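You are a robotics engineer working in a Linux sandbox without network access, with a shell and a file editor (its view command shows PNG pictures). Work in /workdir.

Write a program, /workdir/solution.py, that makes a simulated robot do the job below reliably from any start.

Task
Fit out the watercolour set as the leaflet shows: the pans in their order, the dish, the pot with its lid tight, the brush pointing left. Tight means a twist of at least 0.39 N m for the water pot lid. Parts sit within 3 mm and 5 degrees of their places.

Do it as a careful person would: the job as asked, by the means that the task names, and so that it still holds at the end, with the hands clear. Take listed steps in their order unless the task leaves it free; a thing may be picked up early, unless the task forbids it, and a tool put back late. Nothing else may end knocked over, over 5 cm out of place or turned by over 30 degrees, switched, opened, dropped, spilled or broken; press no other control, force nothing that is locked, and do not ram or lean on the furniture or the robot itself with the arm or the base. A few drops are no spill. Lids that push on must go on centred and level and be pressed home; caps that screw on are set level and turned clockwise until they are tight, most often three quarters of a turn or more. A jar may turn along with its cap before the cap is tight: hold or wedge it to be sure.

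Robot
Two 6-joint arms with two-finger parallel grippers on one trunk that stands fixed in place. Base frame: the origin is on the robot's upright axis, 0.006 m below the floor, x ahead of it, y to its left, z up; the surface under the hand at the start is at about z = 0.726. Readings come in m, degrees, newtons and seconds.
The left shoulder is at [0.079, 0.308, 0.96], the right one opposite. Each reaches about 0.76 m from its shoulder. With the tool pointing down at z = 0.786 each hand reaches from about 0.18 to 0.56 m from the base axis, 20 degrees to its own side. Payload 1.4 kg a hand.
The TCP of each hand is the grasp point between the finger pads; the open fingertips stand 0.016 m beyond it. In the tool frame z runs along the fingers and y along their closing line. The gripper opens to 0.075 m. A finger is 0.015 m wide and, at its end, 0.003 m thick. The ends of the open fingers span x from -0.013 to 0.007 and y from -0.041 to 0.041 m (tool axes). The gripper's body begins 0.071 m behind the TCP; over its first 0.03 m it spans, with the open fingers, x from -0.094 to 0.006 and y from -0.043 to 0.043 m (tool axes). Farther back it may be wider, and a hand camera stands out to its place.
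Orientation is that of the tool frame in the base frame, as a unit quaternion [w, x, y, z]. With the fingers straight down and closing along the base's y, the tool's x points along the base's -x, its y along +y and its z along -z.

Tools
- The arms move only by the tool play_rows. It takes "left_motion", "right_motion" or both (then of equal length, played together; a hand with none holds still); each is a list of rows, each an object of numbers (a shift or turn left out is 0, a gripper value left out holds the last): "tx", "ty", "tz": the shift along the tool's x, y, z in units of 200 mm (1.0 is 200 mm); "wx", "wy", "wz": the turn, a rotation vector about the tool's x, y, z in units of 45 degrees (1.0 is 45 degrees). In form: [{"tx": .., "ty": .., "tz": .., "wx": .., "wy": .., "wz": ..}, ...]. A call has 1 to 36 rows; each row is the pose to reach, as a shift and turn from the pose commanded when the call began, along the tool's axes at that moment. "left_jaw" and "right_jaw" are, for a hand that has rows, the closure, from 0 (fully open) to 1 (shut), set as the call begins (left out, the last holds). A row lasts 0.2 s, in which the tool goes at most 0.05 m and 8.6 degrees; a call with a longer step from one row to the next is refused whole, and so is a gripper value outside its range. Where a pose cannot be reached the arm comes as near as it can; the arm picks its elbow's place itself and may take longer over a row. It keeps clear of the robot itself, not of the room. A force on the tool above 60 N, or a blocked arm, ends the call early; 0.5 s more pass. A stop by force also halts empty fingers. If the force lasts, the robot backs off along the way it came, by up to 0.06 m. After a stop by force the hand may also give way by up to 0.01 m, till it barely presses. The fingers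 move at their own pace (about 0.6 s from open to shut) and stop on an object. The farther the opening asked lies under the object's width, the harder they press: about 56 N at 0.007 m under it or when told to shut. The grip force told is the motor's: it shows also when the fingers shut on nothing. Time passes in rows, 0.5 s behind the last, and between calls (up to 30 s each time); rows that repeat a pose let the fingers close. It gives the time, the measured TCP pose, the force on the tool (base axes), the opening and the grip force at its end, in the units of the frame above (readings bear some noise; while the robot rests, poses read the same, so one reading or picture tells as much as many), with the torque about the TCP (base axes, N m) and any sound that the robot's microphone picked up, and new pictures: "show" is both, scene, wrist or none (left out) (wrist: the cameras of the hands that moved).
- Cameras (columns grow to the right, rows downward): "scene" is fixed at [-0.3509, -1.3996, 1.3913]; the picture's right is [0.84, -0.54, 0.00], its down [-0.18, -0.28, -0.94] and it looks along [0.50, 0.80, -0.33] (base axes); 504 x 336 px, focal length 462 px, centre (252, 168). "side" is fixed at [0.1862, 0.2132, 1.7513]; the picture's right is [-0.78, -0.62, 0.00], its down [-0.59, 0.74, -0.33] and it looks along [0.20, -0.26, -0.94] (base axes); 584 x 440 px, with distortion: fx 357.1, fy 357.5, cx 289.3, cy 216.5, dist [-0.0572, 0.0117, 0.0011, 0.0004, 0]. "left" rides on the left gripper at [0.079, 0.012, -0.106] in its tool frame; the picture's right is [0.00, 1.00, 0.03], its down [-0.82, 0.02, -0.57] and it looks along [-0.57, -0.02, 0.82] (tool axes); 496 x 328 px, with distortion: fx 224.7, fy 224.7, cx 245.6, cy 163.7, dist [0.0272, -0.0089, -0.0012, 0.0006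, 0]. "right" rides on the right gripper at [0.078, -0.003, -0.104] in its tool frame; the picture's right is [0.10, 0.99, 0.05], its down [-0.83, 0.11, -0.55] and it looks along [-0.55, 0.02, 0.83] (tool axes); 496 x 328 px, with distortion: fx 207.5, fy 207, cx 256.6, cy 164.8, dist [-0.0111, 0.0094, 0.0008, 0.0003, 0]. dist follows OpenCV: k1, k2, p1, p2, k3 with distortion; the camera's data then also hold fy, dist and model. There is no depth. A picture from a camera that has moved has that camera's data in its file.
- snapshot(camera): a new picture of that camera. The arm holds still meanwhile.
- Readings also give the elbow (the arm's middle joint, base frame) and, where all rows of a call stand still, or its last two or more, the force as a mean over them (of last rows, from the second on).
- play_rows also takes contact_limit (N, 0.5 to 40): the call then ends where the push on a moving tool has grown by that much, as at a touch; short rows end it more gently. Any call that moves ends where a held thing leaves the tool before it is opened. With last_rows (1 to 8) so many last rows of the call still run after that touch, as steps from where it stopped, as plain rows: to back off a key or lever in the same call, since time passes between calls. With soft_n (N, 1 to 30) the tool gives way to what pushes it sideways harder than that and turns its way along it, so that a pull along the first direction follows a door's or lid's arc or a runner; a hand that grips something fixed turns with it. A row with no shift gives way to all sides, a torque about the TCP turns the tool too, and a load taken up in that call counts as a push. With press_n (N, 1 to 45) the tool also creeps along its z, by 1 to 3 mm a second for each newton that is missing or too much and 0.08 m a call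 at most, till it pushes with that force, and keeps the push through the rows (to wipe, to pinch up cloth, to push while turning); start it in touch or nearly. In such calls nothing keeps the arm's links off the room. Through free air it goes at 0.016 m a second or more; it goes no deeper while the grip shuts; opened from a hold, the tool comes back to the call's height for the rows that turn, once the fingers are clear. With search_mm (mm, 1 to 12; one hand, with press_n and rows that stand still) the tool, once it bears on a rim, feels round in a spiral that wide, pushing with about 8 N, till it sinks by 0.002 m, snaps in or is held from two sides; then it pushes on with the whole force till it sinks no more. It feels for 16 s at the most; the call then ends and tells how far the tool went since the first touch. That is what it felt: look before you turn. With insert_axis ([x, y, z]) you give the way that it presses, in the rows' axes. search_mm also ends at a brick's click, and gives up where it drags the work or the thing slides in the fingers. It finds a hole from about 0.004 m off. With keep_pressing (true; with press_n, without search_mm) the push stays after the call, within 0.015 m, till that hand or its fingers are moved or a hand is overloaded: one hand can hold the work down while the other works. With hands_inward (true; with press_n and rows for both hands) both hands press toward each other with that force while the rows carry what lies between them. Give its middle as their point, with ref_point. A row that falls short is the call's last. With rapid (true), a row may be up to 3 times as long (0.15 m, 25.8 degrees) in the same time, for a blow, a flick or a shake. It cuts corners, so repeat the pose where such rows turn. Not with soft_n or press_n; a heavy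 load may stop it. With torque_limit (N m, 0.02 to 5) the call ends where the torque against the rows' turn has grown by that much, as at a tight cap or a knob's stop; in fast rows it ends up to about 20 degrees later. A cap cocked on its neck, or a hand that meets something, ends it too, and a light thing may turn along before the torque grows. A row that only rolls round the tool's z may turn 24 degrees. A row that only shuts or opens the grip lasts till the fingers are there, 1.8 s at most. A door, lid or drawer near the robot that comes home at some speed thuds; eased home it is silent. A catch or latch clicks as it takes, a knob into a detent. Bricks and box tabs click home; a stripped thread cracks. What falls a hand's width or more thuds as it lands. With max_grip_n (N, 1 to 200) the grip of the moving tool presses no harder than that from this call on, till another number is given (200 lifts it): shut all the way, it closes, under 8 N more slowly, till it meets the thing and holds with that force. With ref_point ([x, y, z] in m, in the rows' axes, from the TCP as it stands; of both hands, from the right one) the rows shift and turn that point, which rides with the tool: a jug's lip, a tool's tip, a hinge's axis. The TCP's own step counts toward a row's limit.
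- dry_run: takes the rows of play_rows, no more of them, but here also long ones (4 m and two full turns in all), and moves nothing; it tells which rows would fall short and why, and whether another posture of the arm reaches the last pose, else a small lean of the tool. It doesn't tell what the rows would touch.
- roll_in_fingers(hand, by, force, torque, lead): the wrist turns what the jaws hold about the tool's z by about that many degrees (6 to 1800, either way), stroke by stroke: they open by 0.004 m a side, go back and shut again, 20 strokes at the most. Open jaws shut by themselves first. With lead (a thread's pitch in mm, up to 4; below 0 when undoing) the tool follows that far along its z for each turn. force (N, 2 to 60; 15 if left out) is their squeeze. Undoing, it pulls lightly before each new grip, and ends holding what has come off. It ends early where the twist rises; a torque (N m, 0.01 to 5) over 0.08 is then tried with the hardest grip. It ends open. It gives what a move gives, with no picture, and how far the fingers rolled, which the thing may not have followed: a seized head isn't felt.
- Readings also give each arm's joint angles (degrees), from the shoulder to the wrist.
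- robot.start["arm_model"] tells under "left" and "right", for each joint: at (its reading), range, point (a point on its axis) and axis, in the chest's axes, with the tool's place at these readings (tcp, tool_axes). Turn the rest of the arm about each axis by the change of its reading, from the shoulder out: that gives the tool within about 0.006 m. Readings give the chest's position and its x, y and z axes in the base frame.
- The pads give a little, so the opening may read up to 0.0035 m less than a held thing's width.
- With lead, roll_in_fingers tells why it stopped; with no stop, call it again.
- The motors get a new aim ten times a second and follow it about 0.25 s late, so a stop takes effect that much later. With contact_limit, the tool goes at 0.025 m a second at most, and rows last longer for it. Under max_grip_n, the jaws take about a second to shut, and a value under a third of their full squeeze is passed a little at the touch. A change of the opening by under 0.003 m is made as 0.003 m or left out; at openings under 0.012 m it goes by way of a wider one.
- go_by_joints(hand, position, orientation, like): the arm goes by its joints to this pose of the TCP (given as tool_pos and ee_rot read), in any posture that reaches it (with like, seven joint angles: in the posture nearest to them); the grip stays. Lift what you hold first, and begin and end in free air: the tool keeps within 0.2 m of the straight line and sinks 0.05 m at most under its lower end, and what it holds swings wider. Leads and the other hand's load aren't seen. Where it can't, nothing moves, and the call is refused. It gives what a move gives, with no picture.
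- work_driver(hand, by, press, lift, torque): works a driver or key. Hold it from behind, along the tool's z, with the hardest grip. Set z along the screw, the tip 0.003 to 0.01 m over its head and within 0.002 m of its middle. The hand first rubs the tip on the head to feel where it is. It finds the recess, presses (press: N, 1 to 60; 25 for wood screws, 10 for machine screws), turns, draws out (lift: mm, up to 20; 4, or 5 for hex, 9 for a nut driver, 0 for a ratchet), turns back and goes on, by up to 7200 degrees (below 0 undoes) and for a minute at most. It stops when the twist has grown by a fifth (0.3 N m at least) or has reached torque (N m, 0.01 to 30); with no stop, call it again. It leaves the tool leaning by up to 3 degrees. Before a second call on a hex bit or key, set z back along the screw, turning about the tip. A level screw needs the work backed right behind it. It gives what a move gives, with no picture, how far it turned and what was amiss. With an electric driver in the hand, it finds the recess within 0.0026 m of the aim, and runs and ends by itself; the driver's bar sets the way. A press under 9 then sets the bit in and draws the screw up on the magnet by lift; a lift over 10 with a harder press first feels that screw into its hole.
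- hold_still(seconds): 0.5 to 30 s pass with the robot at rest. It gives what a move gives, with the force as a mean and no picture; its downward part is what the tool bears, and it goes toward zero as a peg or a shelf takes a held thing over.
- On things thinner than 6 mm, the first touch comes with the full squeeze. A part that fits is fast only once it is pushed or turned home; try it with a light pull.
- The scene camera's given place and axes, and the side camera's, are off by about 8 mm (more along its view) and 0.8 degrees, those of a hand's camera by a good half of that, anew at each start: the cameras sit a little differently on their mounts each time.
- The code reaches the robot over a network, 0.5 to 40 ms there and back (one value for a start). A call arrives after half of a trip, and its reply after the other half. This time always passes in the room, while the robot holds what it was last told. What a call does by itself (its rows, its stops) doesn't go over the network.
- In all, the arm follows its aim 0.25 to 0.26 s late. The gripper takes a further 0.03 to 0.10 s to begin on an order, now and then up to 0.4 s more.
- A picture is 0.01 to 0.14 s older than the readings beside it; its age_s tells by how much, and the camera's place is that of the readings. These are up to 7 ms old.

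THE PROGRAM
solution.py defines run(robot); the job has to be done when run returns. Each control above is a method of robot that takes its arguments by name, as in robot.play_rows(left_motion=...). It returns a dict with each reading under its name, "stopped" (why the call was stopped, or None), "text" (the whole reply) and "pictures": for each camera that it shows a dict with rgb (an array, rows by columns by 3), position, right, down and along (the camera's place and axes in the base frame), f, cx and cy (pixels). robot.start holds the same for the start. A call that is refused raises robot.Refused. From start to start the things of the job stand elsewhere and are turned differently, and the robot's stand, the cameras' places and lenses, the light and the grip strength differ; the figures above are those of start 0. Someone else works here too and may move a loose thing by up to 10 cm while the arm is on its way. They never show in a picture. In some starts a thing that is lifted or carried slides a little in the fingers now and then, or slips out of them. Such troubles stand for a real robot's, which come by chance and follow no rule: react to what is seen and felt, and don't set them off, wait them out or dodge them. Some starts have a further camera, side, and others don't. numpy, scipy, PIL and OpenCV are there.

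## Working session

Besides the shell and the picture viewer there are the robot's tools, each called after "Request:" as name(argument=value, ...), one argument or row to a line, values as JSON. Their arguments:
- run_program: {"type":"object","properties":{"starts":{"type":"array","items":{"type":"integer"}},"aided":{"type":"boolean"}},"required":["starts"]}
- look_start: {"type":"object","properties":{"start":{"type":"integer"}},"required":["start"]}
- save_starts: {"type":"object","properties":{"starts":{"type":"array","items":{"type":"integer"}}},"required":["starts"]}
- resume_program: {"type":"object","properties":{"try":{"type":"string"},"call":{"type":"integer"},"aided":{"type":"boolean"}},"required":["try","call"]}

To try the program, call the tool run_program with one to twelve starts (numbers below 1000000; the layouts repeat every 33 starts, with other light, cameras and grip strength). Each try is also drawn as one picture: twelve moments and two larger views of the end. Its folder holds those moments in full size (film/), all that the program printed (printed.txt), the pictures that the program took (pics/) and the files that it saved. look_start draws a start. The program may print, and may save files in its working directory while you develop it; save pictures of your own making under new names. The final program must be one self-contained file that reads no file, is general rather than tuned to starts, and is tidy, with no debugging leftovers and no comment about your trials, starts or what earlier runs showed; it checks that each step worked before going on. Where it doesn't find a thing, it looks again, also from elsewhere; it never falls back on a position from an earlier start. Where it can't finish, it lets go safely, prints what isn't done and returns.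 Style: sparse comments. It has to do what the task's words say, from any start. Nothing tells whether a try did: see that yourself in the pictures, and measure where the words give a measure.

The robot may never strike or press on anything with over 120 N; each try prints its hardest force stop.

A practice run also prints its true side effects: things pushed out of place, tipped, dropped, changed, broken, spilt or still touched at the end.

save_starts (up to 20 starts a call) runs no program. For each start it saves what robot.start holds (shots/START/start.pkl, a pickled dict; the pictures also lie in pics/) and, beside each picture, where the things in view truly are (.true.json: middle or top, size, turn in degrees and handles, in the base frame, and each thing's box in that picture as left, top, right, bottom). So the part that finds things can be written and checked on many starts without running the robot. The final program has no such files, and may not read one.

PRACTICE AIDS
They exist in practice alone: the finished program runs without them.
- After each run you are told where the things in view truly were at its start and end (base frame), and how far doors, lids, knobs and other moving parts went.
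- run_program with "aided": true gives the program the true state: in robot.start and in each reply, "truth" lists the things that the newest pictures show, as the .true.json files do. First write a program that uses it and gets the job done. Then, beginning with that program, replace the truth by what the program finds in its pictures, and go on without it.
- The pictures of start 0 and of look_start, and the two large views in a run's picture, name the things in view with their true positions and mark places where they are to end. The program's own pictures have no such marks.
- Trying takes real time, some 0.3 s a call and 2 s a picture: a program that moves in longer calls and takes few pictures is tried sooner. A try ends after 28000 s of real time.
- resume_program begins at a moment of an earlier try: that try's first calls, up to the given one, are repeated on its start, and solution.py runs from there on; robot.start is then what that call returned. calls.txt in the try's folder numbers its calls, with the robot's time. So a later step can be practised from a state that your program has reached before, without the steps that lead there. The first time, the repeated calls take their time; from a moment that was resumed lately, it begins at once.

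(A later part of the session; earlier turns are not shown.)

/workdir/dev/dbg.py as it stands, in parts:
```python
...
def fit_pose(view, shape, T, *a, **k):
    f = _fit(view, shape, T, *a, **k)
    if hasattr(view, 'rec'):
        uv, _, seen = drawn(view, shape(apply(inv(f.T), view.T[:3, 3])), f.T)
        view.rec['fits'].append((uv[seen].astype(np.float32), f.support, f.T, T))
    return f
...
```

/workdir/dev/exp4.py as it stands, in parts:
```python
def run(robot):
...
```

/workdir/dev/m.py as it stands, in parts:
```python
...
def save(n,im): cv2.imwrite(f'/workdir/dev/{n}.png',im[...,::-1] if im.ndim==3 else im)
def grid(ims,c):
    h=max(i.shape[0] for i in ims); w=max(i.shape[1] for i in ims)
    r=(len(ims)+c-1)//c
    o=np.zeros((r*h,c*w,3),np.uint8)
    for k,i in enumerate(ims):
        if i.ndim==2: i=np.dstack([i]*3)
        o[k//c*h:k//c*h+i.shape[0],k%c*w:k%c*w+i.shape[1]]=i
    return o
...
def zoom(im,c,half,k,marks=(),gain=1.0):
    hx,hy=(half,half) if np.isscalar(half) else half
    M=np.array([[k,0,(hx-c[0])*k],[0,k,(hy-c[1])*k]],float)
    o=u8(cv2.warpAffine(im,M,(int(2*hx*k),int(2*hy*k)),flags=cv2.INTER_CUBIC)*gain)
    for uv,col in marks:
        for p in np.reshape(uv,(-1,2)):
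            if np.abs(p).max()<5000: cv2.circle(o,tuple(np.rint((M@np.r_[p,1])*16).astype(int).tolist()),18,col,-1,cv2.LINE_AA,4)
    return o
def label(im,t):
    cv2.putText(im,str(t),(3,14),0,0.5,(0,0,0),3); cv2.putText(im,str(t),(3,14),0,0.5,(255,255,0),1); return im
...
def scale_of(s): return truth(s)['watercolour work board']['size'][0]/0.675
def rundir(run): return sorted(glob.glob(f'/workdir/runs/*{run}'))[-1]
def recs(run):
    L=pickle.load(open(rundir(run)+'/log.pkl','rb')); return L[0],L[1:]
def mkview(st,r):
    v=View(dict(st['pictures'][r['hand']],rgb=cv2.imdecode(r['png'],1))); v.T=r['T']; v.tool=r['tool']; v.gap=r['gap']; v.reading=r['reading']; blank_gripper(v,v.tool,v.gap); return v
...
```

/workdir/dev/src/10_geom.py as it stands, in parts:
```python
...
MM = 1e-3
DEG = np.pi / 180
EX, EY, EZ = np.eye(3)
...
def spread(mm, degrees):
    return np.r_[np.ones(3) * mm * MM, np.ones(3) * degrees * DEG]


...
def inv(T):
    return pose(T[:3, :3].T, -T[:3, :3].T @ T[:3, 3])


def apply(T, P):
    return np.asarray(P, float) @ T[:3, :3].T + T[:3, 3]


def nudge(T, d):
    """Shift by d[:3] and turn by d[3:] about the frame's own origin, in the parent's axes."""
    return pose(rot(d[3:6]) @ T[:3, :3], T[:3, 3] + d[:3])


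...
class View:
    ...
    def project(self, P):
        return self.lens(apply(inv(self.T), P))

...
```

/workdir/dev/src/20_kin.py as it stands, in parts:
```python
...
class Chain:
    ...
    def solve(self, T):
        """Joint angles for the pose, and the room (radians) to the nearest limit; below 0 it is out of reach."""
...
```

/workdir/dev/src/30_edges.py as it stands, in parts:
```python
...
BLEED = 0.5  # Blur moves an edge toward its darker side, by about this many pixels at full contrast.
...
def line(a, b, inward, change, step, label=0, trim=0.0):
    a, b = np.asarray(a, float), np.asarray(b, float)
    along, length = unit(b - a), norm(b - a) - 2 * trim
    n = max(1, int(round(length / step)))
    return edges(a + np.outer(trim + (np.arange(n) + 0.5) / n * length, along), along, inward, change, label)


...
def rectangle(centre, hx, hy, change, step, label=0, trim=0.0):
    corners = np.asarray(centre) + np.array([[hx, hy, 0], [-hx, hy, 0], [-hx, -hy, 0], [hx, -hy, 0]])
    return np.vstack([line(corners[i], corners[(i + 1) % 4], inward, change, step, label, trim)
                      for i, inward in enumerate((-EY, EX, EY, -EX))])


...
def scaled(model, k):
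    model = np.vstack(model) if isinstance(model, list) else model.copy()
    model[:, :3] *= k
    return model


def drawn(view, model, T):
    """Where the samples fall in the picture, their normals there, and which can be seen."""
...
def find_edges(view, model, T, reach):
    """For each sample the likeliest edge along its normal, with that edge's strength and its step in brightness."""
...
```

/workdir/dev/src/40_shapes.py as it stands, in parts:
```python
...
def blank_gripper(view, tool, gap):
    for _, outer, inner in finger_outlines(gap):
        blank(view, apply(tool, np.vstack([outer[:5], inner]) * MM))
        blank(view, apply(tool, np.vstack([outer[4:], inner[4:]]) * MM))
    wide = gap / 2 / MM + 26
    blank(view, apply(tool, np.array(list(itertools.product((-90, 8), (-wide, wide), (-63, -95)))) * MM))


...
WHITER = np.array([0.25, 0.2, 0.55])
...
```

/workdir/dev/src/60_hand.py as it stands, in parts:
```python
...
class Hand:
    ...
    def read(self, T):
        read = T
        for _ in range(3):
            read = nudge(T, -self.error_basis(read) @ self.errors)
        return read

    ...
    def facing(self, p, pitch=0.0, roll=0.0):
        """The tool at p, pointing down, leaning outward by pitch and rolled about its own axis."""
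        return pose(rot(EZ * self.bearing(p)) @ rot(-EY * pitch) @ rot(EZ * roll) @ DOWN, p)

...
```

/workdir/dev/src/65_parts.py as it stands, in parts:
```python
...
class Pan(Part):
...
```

View /workdir/dev/a.png

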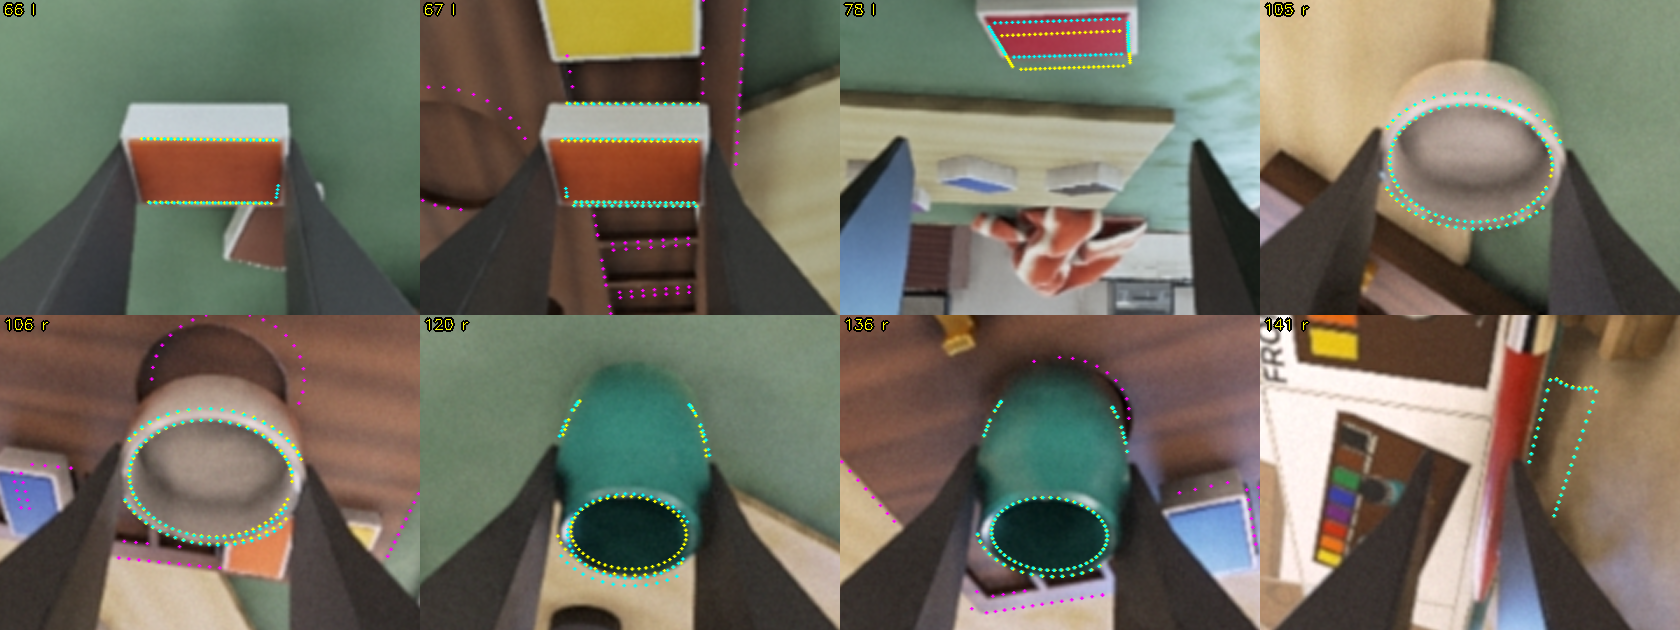

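```bash
cd /workdir/dev; cat >> m.py <<'EOF'
def partviews(run):
    st,L=recs(run); txt=open(rundir(run)+'/notes.txt').read().split('\n'); k=scale_of(int(run.split('start')[1])%33)*MM; out=[]
    for l in txt:
        g=re.match(r'#(\d+) (\w+ pan|dish|pot|lid|brush) ([\d.]+) ',l)
        if g:
            r=L[int(g[1])]; v=mkview(st,r); v.i=int(g[1]); v.name=g[2]; v.k=k; v.fits=r['fits']; v.run=run; v.r=r
            v.held=r['reply'][r['hand']+'_finger_force']>8
            if v.held: v.free[:]=1; blank_gripper(v,v.tool,v.gap+6*MM)
            out.append(v)
    return out
EOF
cat > t.py <<'EOF'
from m import *
import m
m.PAN_X,m.PAN_Y,m.PAN_Z=13.52,21.22,13.95
def model(eye,k,ink,rim=1.6,sink=0.0):
    paint=rectangle((0,0,-sink),13.52-rim,21.22-rim,ink,1.6,0,1.5)
    top=rectangle((0,0,0),13.52,21.22,WHITER,2.2,3,2); f=facing(top,eye/k); near=f>0
    top[:,12]=np.where(np.abs(f)<0.35,4,np.where(near,3,5)); top[near,2]=-13.95
    f=facing(paint,eye/k); paint[:,12]=np.where(np.abs(f)<0.35,1,np.where(f>0,0,2))
    parts=[paint,top]; e=eye/k
    for sx,sy in itertools.product((-1,1),repeat=2):
        a,b=sx*e[0]>13.52,sy*e[1]>21.22
        if a!=b: parts.append(line((sx*13.52,sy*21.22,0),(sx*13.52,sy*21.22,-13.95),-sy*EY if a else -sx*EX,WHITER,1.6,6,2))
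    return scaled(parts,k)
for s in (0,1,3,6):
    R={}
    for v in partviews('015_start%d'%s):
        if 'pan' not in v.name or len(v.fits)<3: continue
        p=Pan(v.name.split()[0]); T=v.fits[1][2]
        f=fit_pose(v,lambda e:model(e,v.k,p.ink),T,spread(6,8),4*MM,reaches=(4,3,2,1.5,1.5))
        if f.support<0.7: continue
        mo,_,_,err,tr=f.data; ok=np.abs(err)<1.2
        R.setdefault((v.name,v.held,round(v.gap,2)),[]).append(np.r_[[err[ok&(mo[:,12]==i)].mean() if (ok&(mo[:,12]==i)).any() else np.nan for i in range(7)],f.support,(inv(v.tool)@f.T)[:3,3]*1000,(inv(v.tool)@f.T)[1,2]/DEG])
    for key,a in R.items(): print(s,key,len(a),np.nanmean(a,0).round(2),np.std(a,0)[-4:].round(2))
EOF
python3 t.py 2>/dev/null
```

```text
0 ('yellow pan', True, 0.04) 13 [-0.06 -0.01  0.06  1.09 -0.08  0.03 -0.34  0.88 -0.91 -0.2  11.74  0.96] [0.04 0.01 0.04 0.07]
0 ('orange pan', True, 0.04) 1 [-0.06 -0.15  0.21  1.08  0.04 -0.12 -0.08  0.87 -0.93 -0.2  10.37  0.6 ] [0. 0. 0. 0.]
0 ('blue pan', True, 0.04) 1 [-0.16 -0.13  0.2    nan  0.08 -0.14 -0.14  0.88  2.29 -0.09 14.08  1.14] [0. 0. 0. 0.]
1 ('yellow pan', True, 0.03) 7 [-0.14  0.14  0.01  0.83 -0.08 -0.39 -0.37  0.89  0.97 -0.03 10.88 -0.07] [0.16 0.02 0.21 0.17]
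1 ('yellow pan', False, 0.08) 1 [ 0.01  0.14  0.07   nan -0.08 -0.15 -0.21  0.91 15.1   1.2  47.35 -0.34] [0. 0. 0. 0.]
1 ('orange pan', True, 0.04) 17 [-0.06 -0.17  0.16  0.58  0.11 -0.06 -0.15  0.92 -2.66 -0.81 13.8   0.04] [4.27 1.89 6.47 1.43]
1 ('orange pan', False, 0.07) 1 [ 0.01  0.18  0.18  0.02 -0.23 -0.21 -0.13  0.86 -4.    0.08 42.71 -0.74] [0. 0. 0. 0.]
1 ('red pan', True, 0.04) 16 [-0.05 -0.15  0.28  0.52  0.2  -0.26 -0.03  0.85 -0.64 -0.76 14.01  0.4 ] [5.28 2.35 8.27 1.41]
1 ('red pan', False, 0.07) 1 [ -0.04  -0.02   0.34   0.95  -0.07  -0.25  -0.12   0.89   7.87  -1.89  39.8  -12.35] [0. 0. 0. 0.]
1 ('purple pan', True, 0.04) 15 [-0.03 -0.07  0.08  0.39  0.04 -0.04 -0.18  0.84 -3.3   0.37 17.97  1.89] [4.2  1.16 6.59 1.74]
1 ('purple pan', False, 0.07) 1 [ 0.01  0.05  0.12   nan -0.2  -0.12  0.42  0.84  1.77  3.15 40.98 -1.16] [0. 0. 0. 0.]
1 ('blue pan', True, 0.03) 16 [-0.16  0.01  0.11  0.74 -0.08 -1.02 -0.24  0.82 -2.84 -0.14 15.6   0.23] [2.57 0.06 1.56 0.27]
3 ('orange pan', True, 0.04) 10 [-0.05 -0.27  0.08  0.82 -0.02 -0.    0.11  0.86 -0.03  0.1   9.24 -0.32] [0.06 0.03 0.27 0.19]
3 ('orange pan', False, 0.07) 1 [-0.05 -0.    0.56  1.04 -0.19 -0.29 -0.    0.88  0.08 -0.39 47.4  -0.45] [0. 0. 0. 0.]
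3 ('purple pan', True, 0.04) 6 [-0.06 -0.31  0.15  0.96 -0.   -0.02  0.1   0.9   0.18  0.12 10.23  0.06] [0.06 0.02 0.15 0.11]
3 ('purple pan', False, 0.07) 1 [-0.07  0.01  0.25  1.17 -0.11 -0.08 -0.13  0.85  3.84 -2.02 41.53 -0.11] [0. 0. 0. 0.]
```

```bash
cd /workdir/dev; cat > t2.py <<'EOF'
from m import *
o=[]
for run,idx in (('015_start0',range(50,60)),('015_start0',[76,77]),('015_start3',[90]),('015_start1',range(140,146)),('015_start3',range(72,78)),('015_start6',[76,77])):
    st,L=recs(run); v=mkview(st,L[idx[0]]); im=np.mean([mkview(st,L[i]).rgb for i in idx],0)
    o.append(zoom(im,v.project(apply(v.tool,[0,0,0.014])),(42,30),7))
save('a',grid(o,3))
EOF
python3 t2.py;  sed -n '/PART orange/,/PART red/p' ../runs/015_start1/notes.txt | grep -E "AT|holder" | cut -c1-110
```

```text
#64 holder 0.868 249 [-1.93 -0.87 -0.87 -0.21 0.46 -0.28]
#65 holder 0.847 233 [ 0.89 -0.45 0.67 -0.09 -0.11 0.18]
#65 AT [ 2.06 0.39 2.54 2.93 -4.46 -0.03] slack 2.22 F [-1.3, 1.1, 2.0]
#66 holder 0.844 227 [ 0.79 0.58 0.81 -0. -0.21 0.02]
#66 AT [-0.99 -1.05 1.51 2.76 -4.4 0.63] slack 6.29 F [2.3, -4.6, -0.9]
#67 holder 0.843 231 [-0.46 -0.35 0.4 -0.01 -0.02 -0.01]
#67 AT [ 2.31 0.61 1.3 3.12 -5.01 -0.38] slack 8.01 F [4.7, -5.6, -2.7]
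#68 holder 0.84 231 [ 0.1 0.36 -0.2 0.1 0.06 0.03]
#68 AT [ 3.71 2.29 4.66 3.37 -5.38 -0.69] slack 8.8 F [-0.5, -1.2, -3.1]
#69 holder 0.818 229 [ 0.21 0.19 -0.17 -0.11 0.14 -0.02]
#69 AT [ 2.83 3.81 6.57 3.49 -5.44 -0.49] slack 7.78 F [4.4, -5.1, -3.5]
#70 holder 0.838 232 [-0.89 -0.89 -0.27 0.19 -0.33 0.02]
#70 AT [ 1.78 2.8 5.16 3.18 -5.3 -0.42] slack 7.09 F [2.1, -2.9, -0.8]
#71 holder 0.836 229 [-1.21 -0.32 -0.66 0.01 0.27 -0.16]
#71 AT [-2.04 -0.4 4.02 2.94 -5.01 -0.34] slack 3.91 F [-2.3, 1.9, 0.6]
#72 holder 0.83 225 [ 0.26 0.21 -1.06 0.04 0.02 0.04]
#72 AT [ 8.54 -3.88 -8.11 3.66 -10.45 1.88] slack 1.14 F [-4.5, 4.6, 8.6]
#73 holder 0.827 182 [ 0.06 -0.3 1.21 -0.13 -0.23 -0.29]
#73 AT [-3.9 -0.21 1.89 -2.68 4.65 -1.85] slack 3.37 F [-5.0, 6.4, 1.1]
#74 holder 0.838 201 [ 1.08 0.72 -0.23 0.02 0.14 0.53]
#74 AT [ 10.48 1.09 -14.89 3.18 -7.93 1.27] slack 2.08 F [3.7, -4.4, 4.8]
#75 holder 0.82 155 [-0.64 -0.67 0.34 -0.15 -0.2 -0.23]
#75 AT [-8.86 7.83 8.49 -1.57 8.41 -0.15] slack 3.37 F [-3.4, 4.2, 1.8]
#76 holder 0.842 203 [-1.21 -0.08 -1.15 -0.05 0.58 -0.03]
#76 AT [-10.77 4.53 6.09 1.97 2.99 -0.01] slack -3.61 F [2.1, -2.2, 14.1]
#77 holder 0.867 216 [-1.37 -1.35 -0.32 -0.11 -0.02 -0.12]
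#77 AT [-9.85 4.04 5.13 0.6 1.86 0.33] slack -4.65 F [-2.9, 5.2, 15.9]
#78 holder 0.799 207 [ 0.38 0.65 0.95 0.2 -0.16 0.09]
#78 AT [17.24 -0.86 -5.51 -0.63 -3.14 -0.37] slack 1.49 F [1.1, 0.0, 6.9]
#79 holder 0.812 208 [ 2.75 2.45 -0.01 0.32 -0.2 0.29]
#79 AT [15.91 -2.47 -5.55 -0.46 -3.38 -0.32] slack 2.05 F [3.9, -4.9, 3.9]
#80 holder 0.854 205 [ 1.08 0.58 0.2 -0.01 -0.19 0.04]
#80 AT [ 11.82 -12.55 -15.46 -4.3 -5.82 -2.97] slack 2.94 F [3.0, -4.4, 3.8]
#81 holder 0.885 314 [-0.66 -1.74 0.98 -0.25 -0.06 -0.16]
```

View /workdir/dev/a.png

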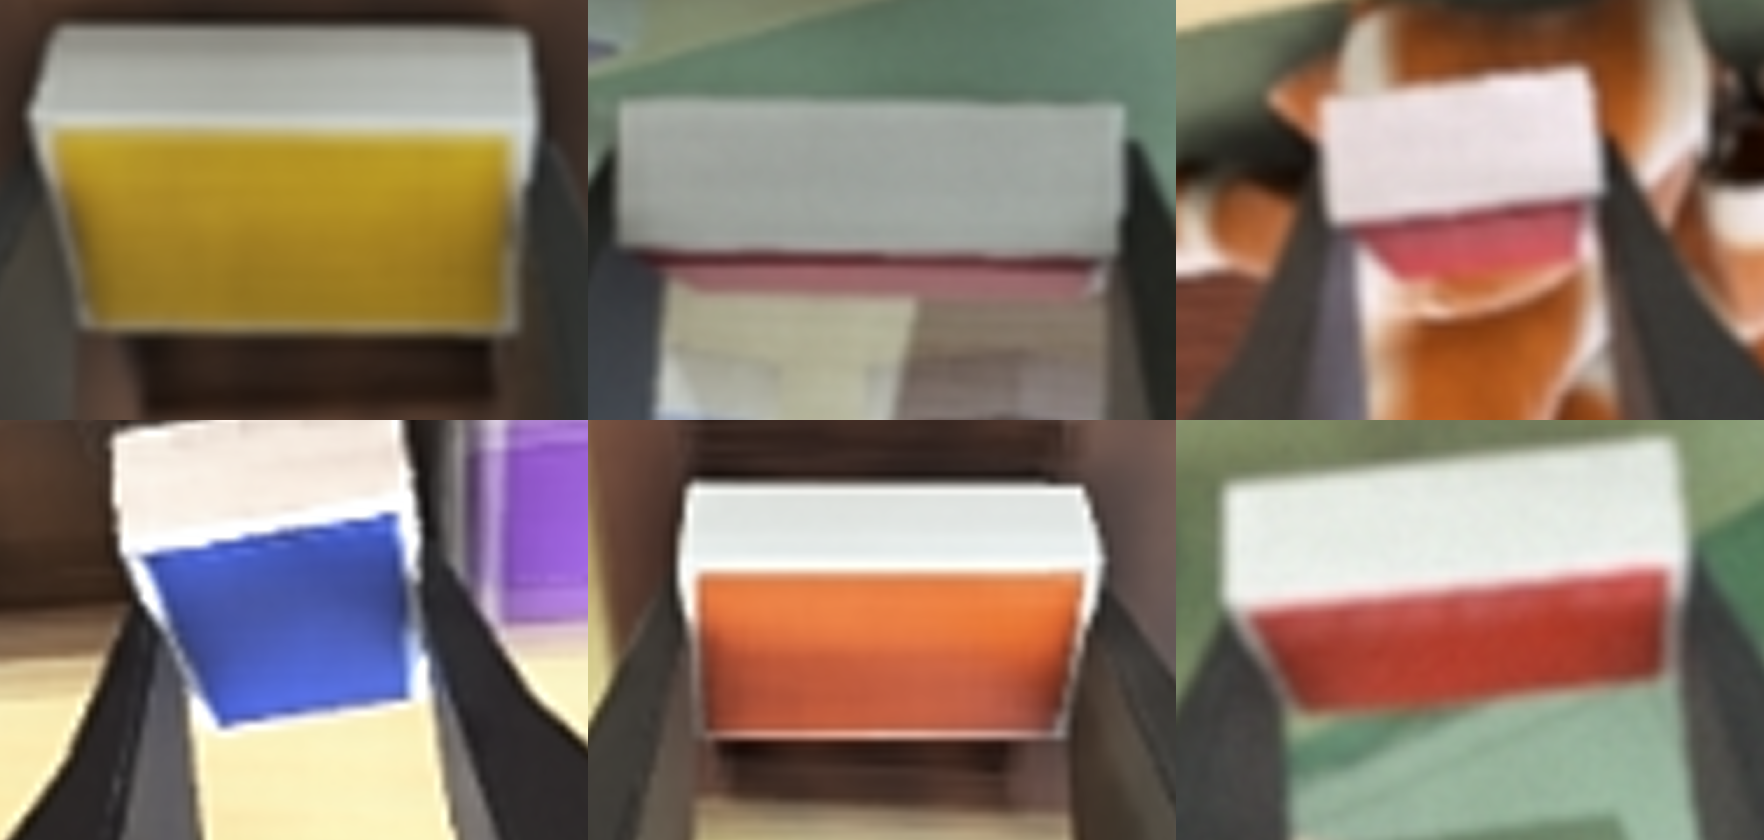

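```bash
cd /workdir/dev; cat > shapecal.py <<'EOF'
from m import *
def calibrate_shape(items,model,p,its=3,show=True):
    """items: [view,T,extra]; model(eye,k,p,extra)"""
    p=np.array(p,float)
    for it in range(its):
        A=np.eye(len(p))*1.0; g=np.zeros(len(p)); R={}; sup=[]
        for item in items:
            v,T,ex=item; f=fit_pose(v,lambda e:model(e,v.k,p,ex),T,spread(6,4),3*MM if it==0 else 0,reaches=(4,3,2,1.5,1.5))
            if f.support<0.55: continue
            item[1]=T=f.T; eye=apply(inv(T),v.T[:3,3]); mo=model(eye,v.k,p,ex); sup.append(f.support)
            tg,n,stg,con,seen=find_edges(v,mo,T,2); res=lambda T,mo:np.sum((tg-v.project(apply(T,mo[:,:3])))*n,1)+BLEED*con
            e=res(T,mo); w=np.minimum(stg/0.07,1)*(stg>0.012)/(1+(e/0.6)**2)/0.36
            Jp=[]
            for i in range(len(p)):
                m2=model(eye,v.k,p+np.eye(len(p))[i]*1e-4,ex); Jp.append((res(T,m2)-e)/1e-4 if len(m2)==len(mo) else 0*e)
            Jp=np.array(Jp).T; Jt=np.column_stack([(res(nudge(T,d*1e-6),mo)-e)/1e-6 for d in np.eye(6)]+[con])
            C=np.linalg.inv(Jt.T@(Jt*w[:,None])+np.diag(1/np.r_[spread(6,1),0.1]**2)); B=Jp.T@(Jt*w[:,None])
            A+=Jp.T@(Jp*w[:,None])-B@C@B.T; g+=Jp.T@(w*e)-B@C@(Jt.T@(w*e))
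            for l in np.unique(mo[:,12]):
                i=(mo[:,12]==l)&seen
                if i.any(): R.setdefault(int(l),[]).append((np.sum((w*e)[i])/(w[i].sum()+1e-6),np.mean((np.abs(e[i])<0.9)&(stg[i]>0.021))))
        p-=np.linalg.solve(A,g); print('p',p.round(2),'n',len(sup),'support',np.mean(sup).round(2))
    for l,a in sorted(R.items()): print(' label',l,'mean',np.mean(a,0).round(2),'std',np.std(a,0)[0].round(2))
    return p
def overlay(items,model,p,half=45,n=12,c=6):
    o=[]
    for v,T,ex in items[::max(1,len(items)//n)][:n]:
        uv,_,seen=drawn(v,model(apply(inv(T),v.T[:3,3]),v.k,p,ex),T); o.append(label(zoom(v.rgb,uv.mean(0),half,150/half,[(uv[seen][::2],(255,0,255))]),'%s %d'%(v.run[-7:],v.i)))
    save('a',grid(o,c))
EOF
cat > t.py <<'EOF'
from shapecal import *
def model(eye,k,p,ink):
    rx,ry,up,h=p; e=eye/k
    paint=rectangle((0,0,0),13.52-rx,21.22-ry,ink,1.6,0,1.5); f=facing(paint,e); paint[f>0,2]=-up
    paint[:,12]=np.where(np.abs(f)<0.35,1,np.where(f>0,0,2))
    top=rectangle((0,0,-up),13.52,21.22,WHITER,2.2,3,2); f=facing(top,e); near=f>0
    top[:,12]=np.where(np.abs(f)<0.35,4,np.where(near,3,5)); top[near,2]=-h
    parts=[paint,top[f>-0.45]]
    for sx,sy in itertools.product((-1,1),repeat=2):
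        a,b=sx*e[0]>13.52,sy*e[1]>21.22
        if a!=b: parts.append(line((sx*13.52,sy*21.22,-up),(sx*13.52,sy*21.22,-13.95),-sy*EY if a else -sx*EX,WHITER,1.6,6,1.5))
    return scaled(parts,k)
items=[]
for s in (0,1,3,6):
    n={}
    for v in partviews('015_start%d'%s):
        if 'pan' in v.name and v.fits[0][1]>0.8:
            key=(v.name,v.held,len(v.fits)); n[key]=n.get(key,0)+1
            if n[key]<=3: items.append([v,v.fits[0][2],Pan(v.name.split()[0]).ink])
p=calibrate_shape(items,model,[1.45,1.45,1.0,13.95],4); overlay(items,model,p,n=18)
EOF
python3 t.py
```

```text
p [ 1.78  1.72  0.86 13.14] n 115 support 0.92
p [ 1.87  1.76  0.63 12.82] n 115 support 0.97
p [ 1.9   1.75  0.43 12.67] n 115 support 0.98
p [ 1.91  1.73  0.27 12.58] n 115 support 0.98
 label 0 mean [-0.01  1.  ] std 0.09
 label 1 mean [0.01 0.99] std 0.16
 label 2 mean [0.02 0.96] std 0.1
 label 3 mean [0.07 0.93] std 0.32
 label 4 mean [-0.11  0.98] std 0.25
 label 5 mean [-0.64  1.  ] std 0.0
 label 6 mean [0.07 0.96] std 0.13
```

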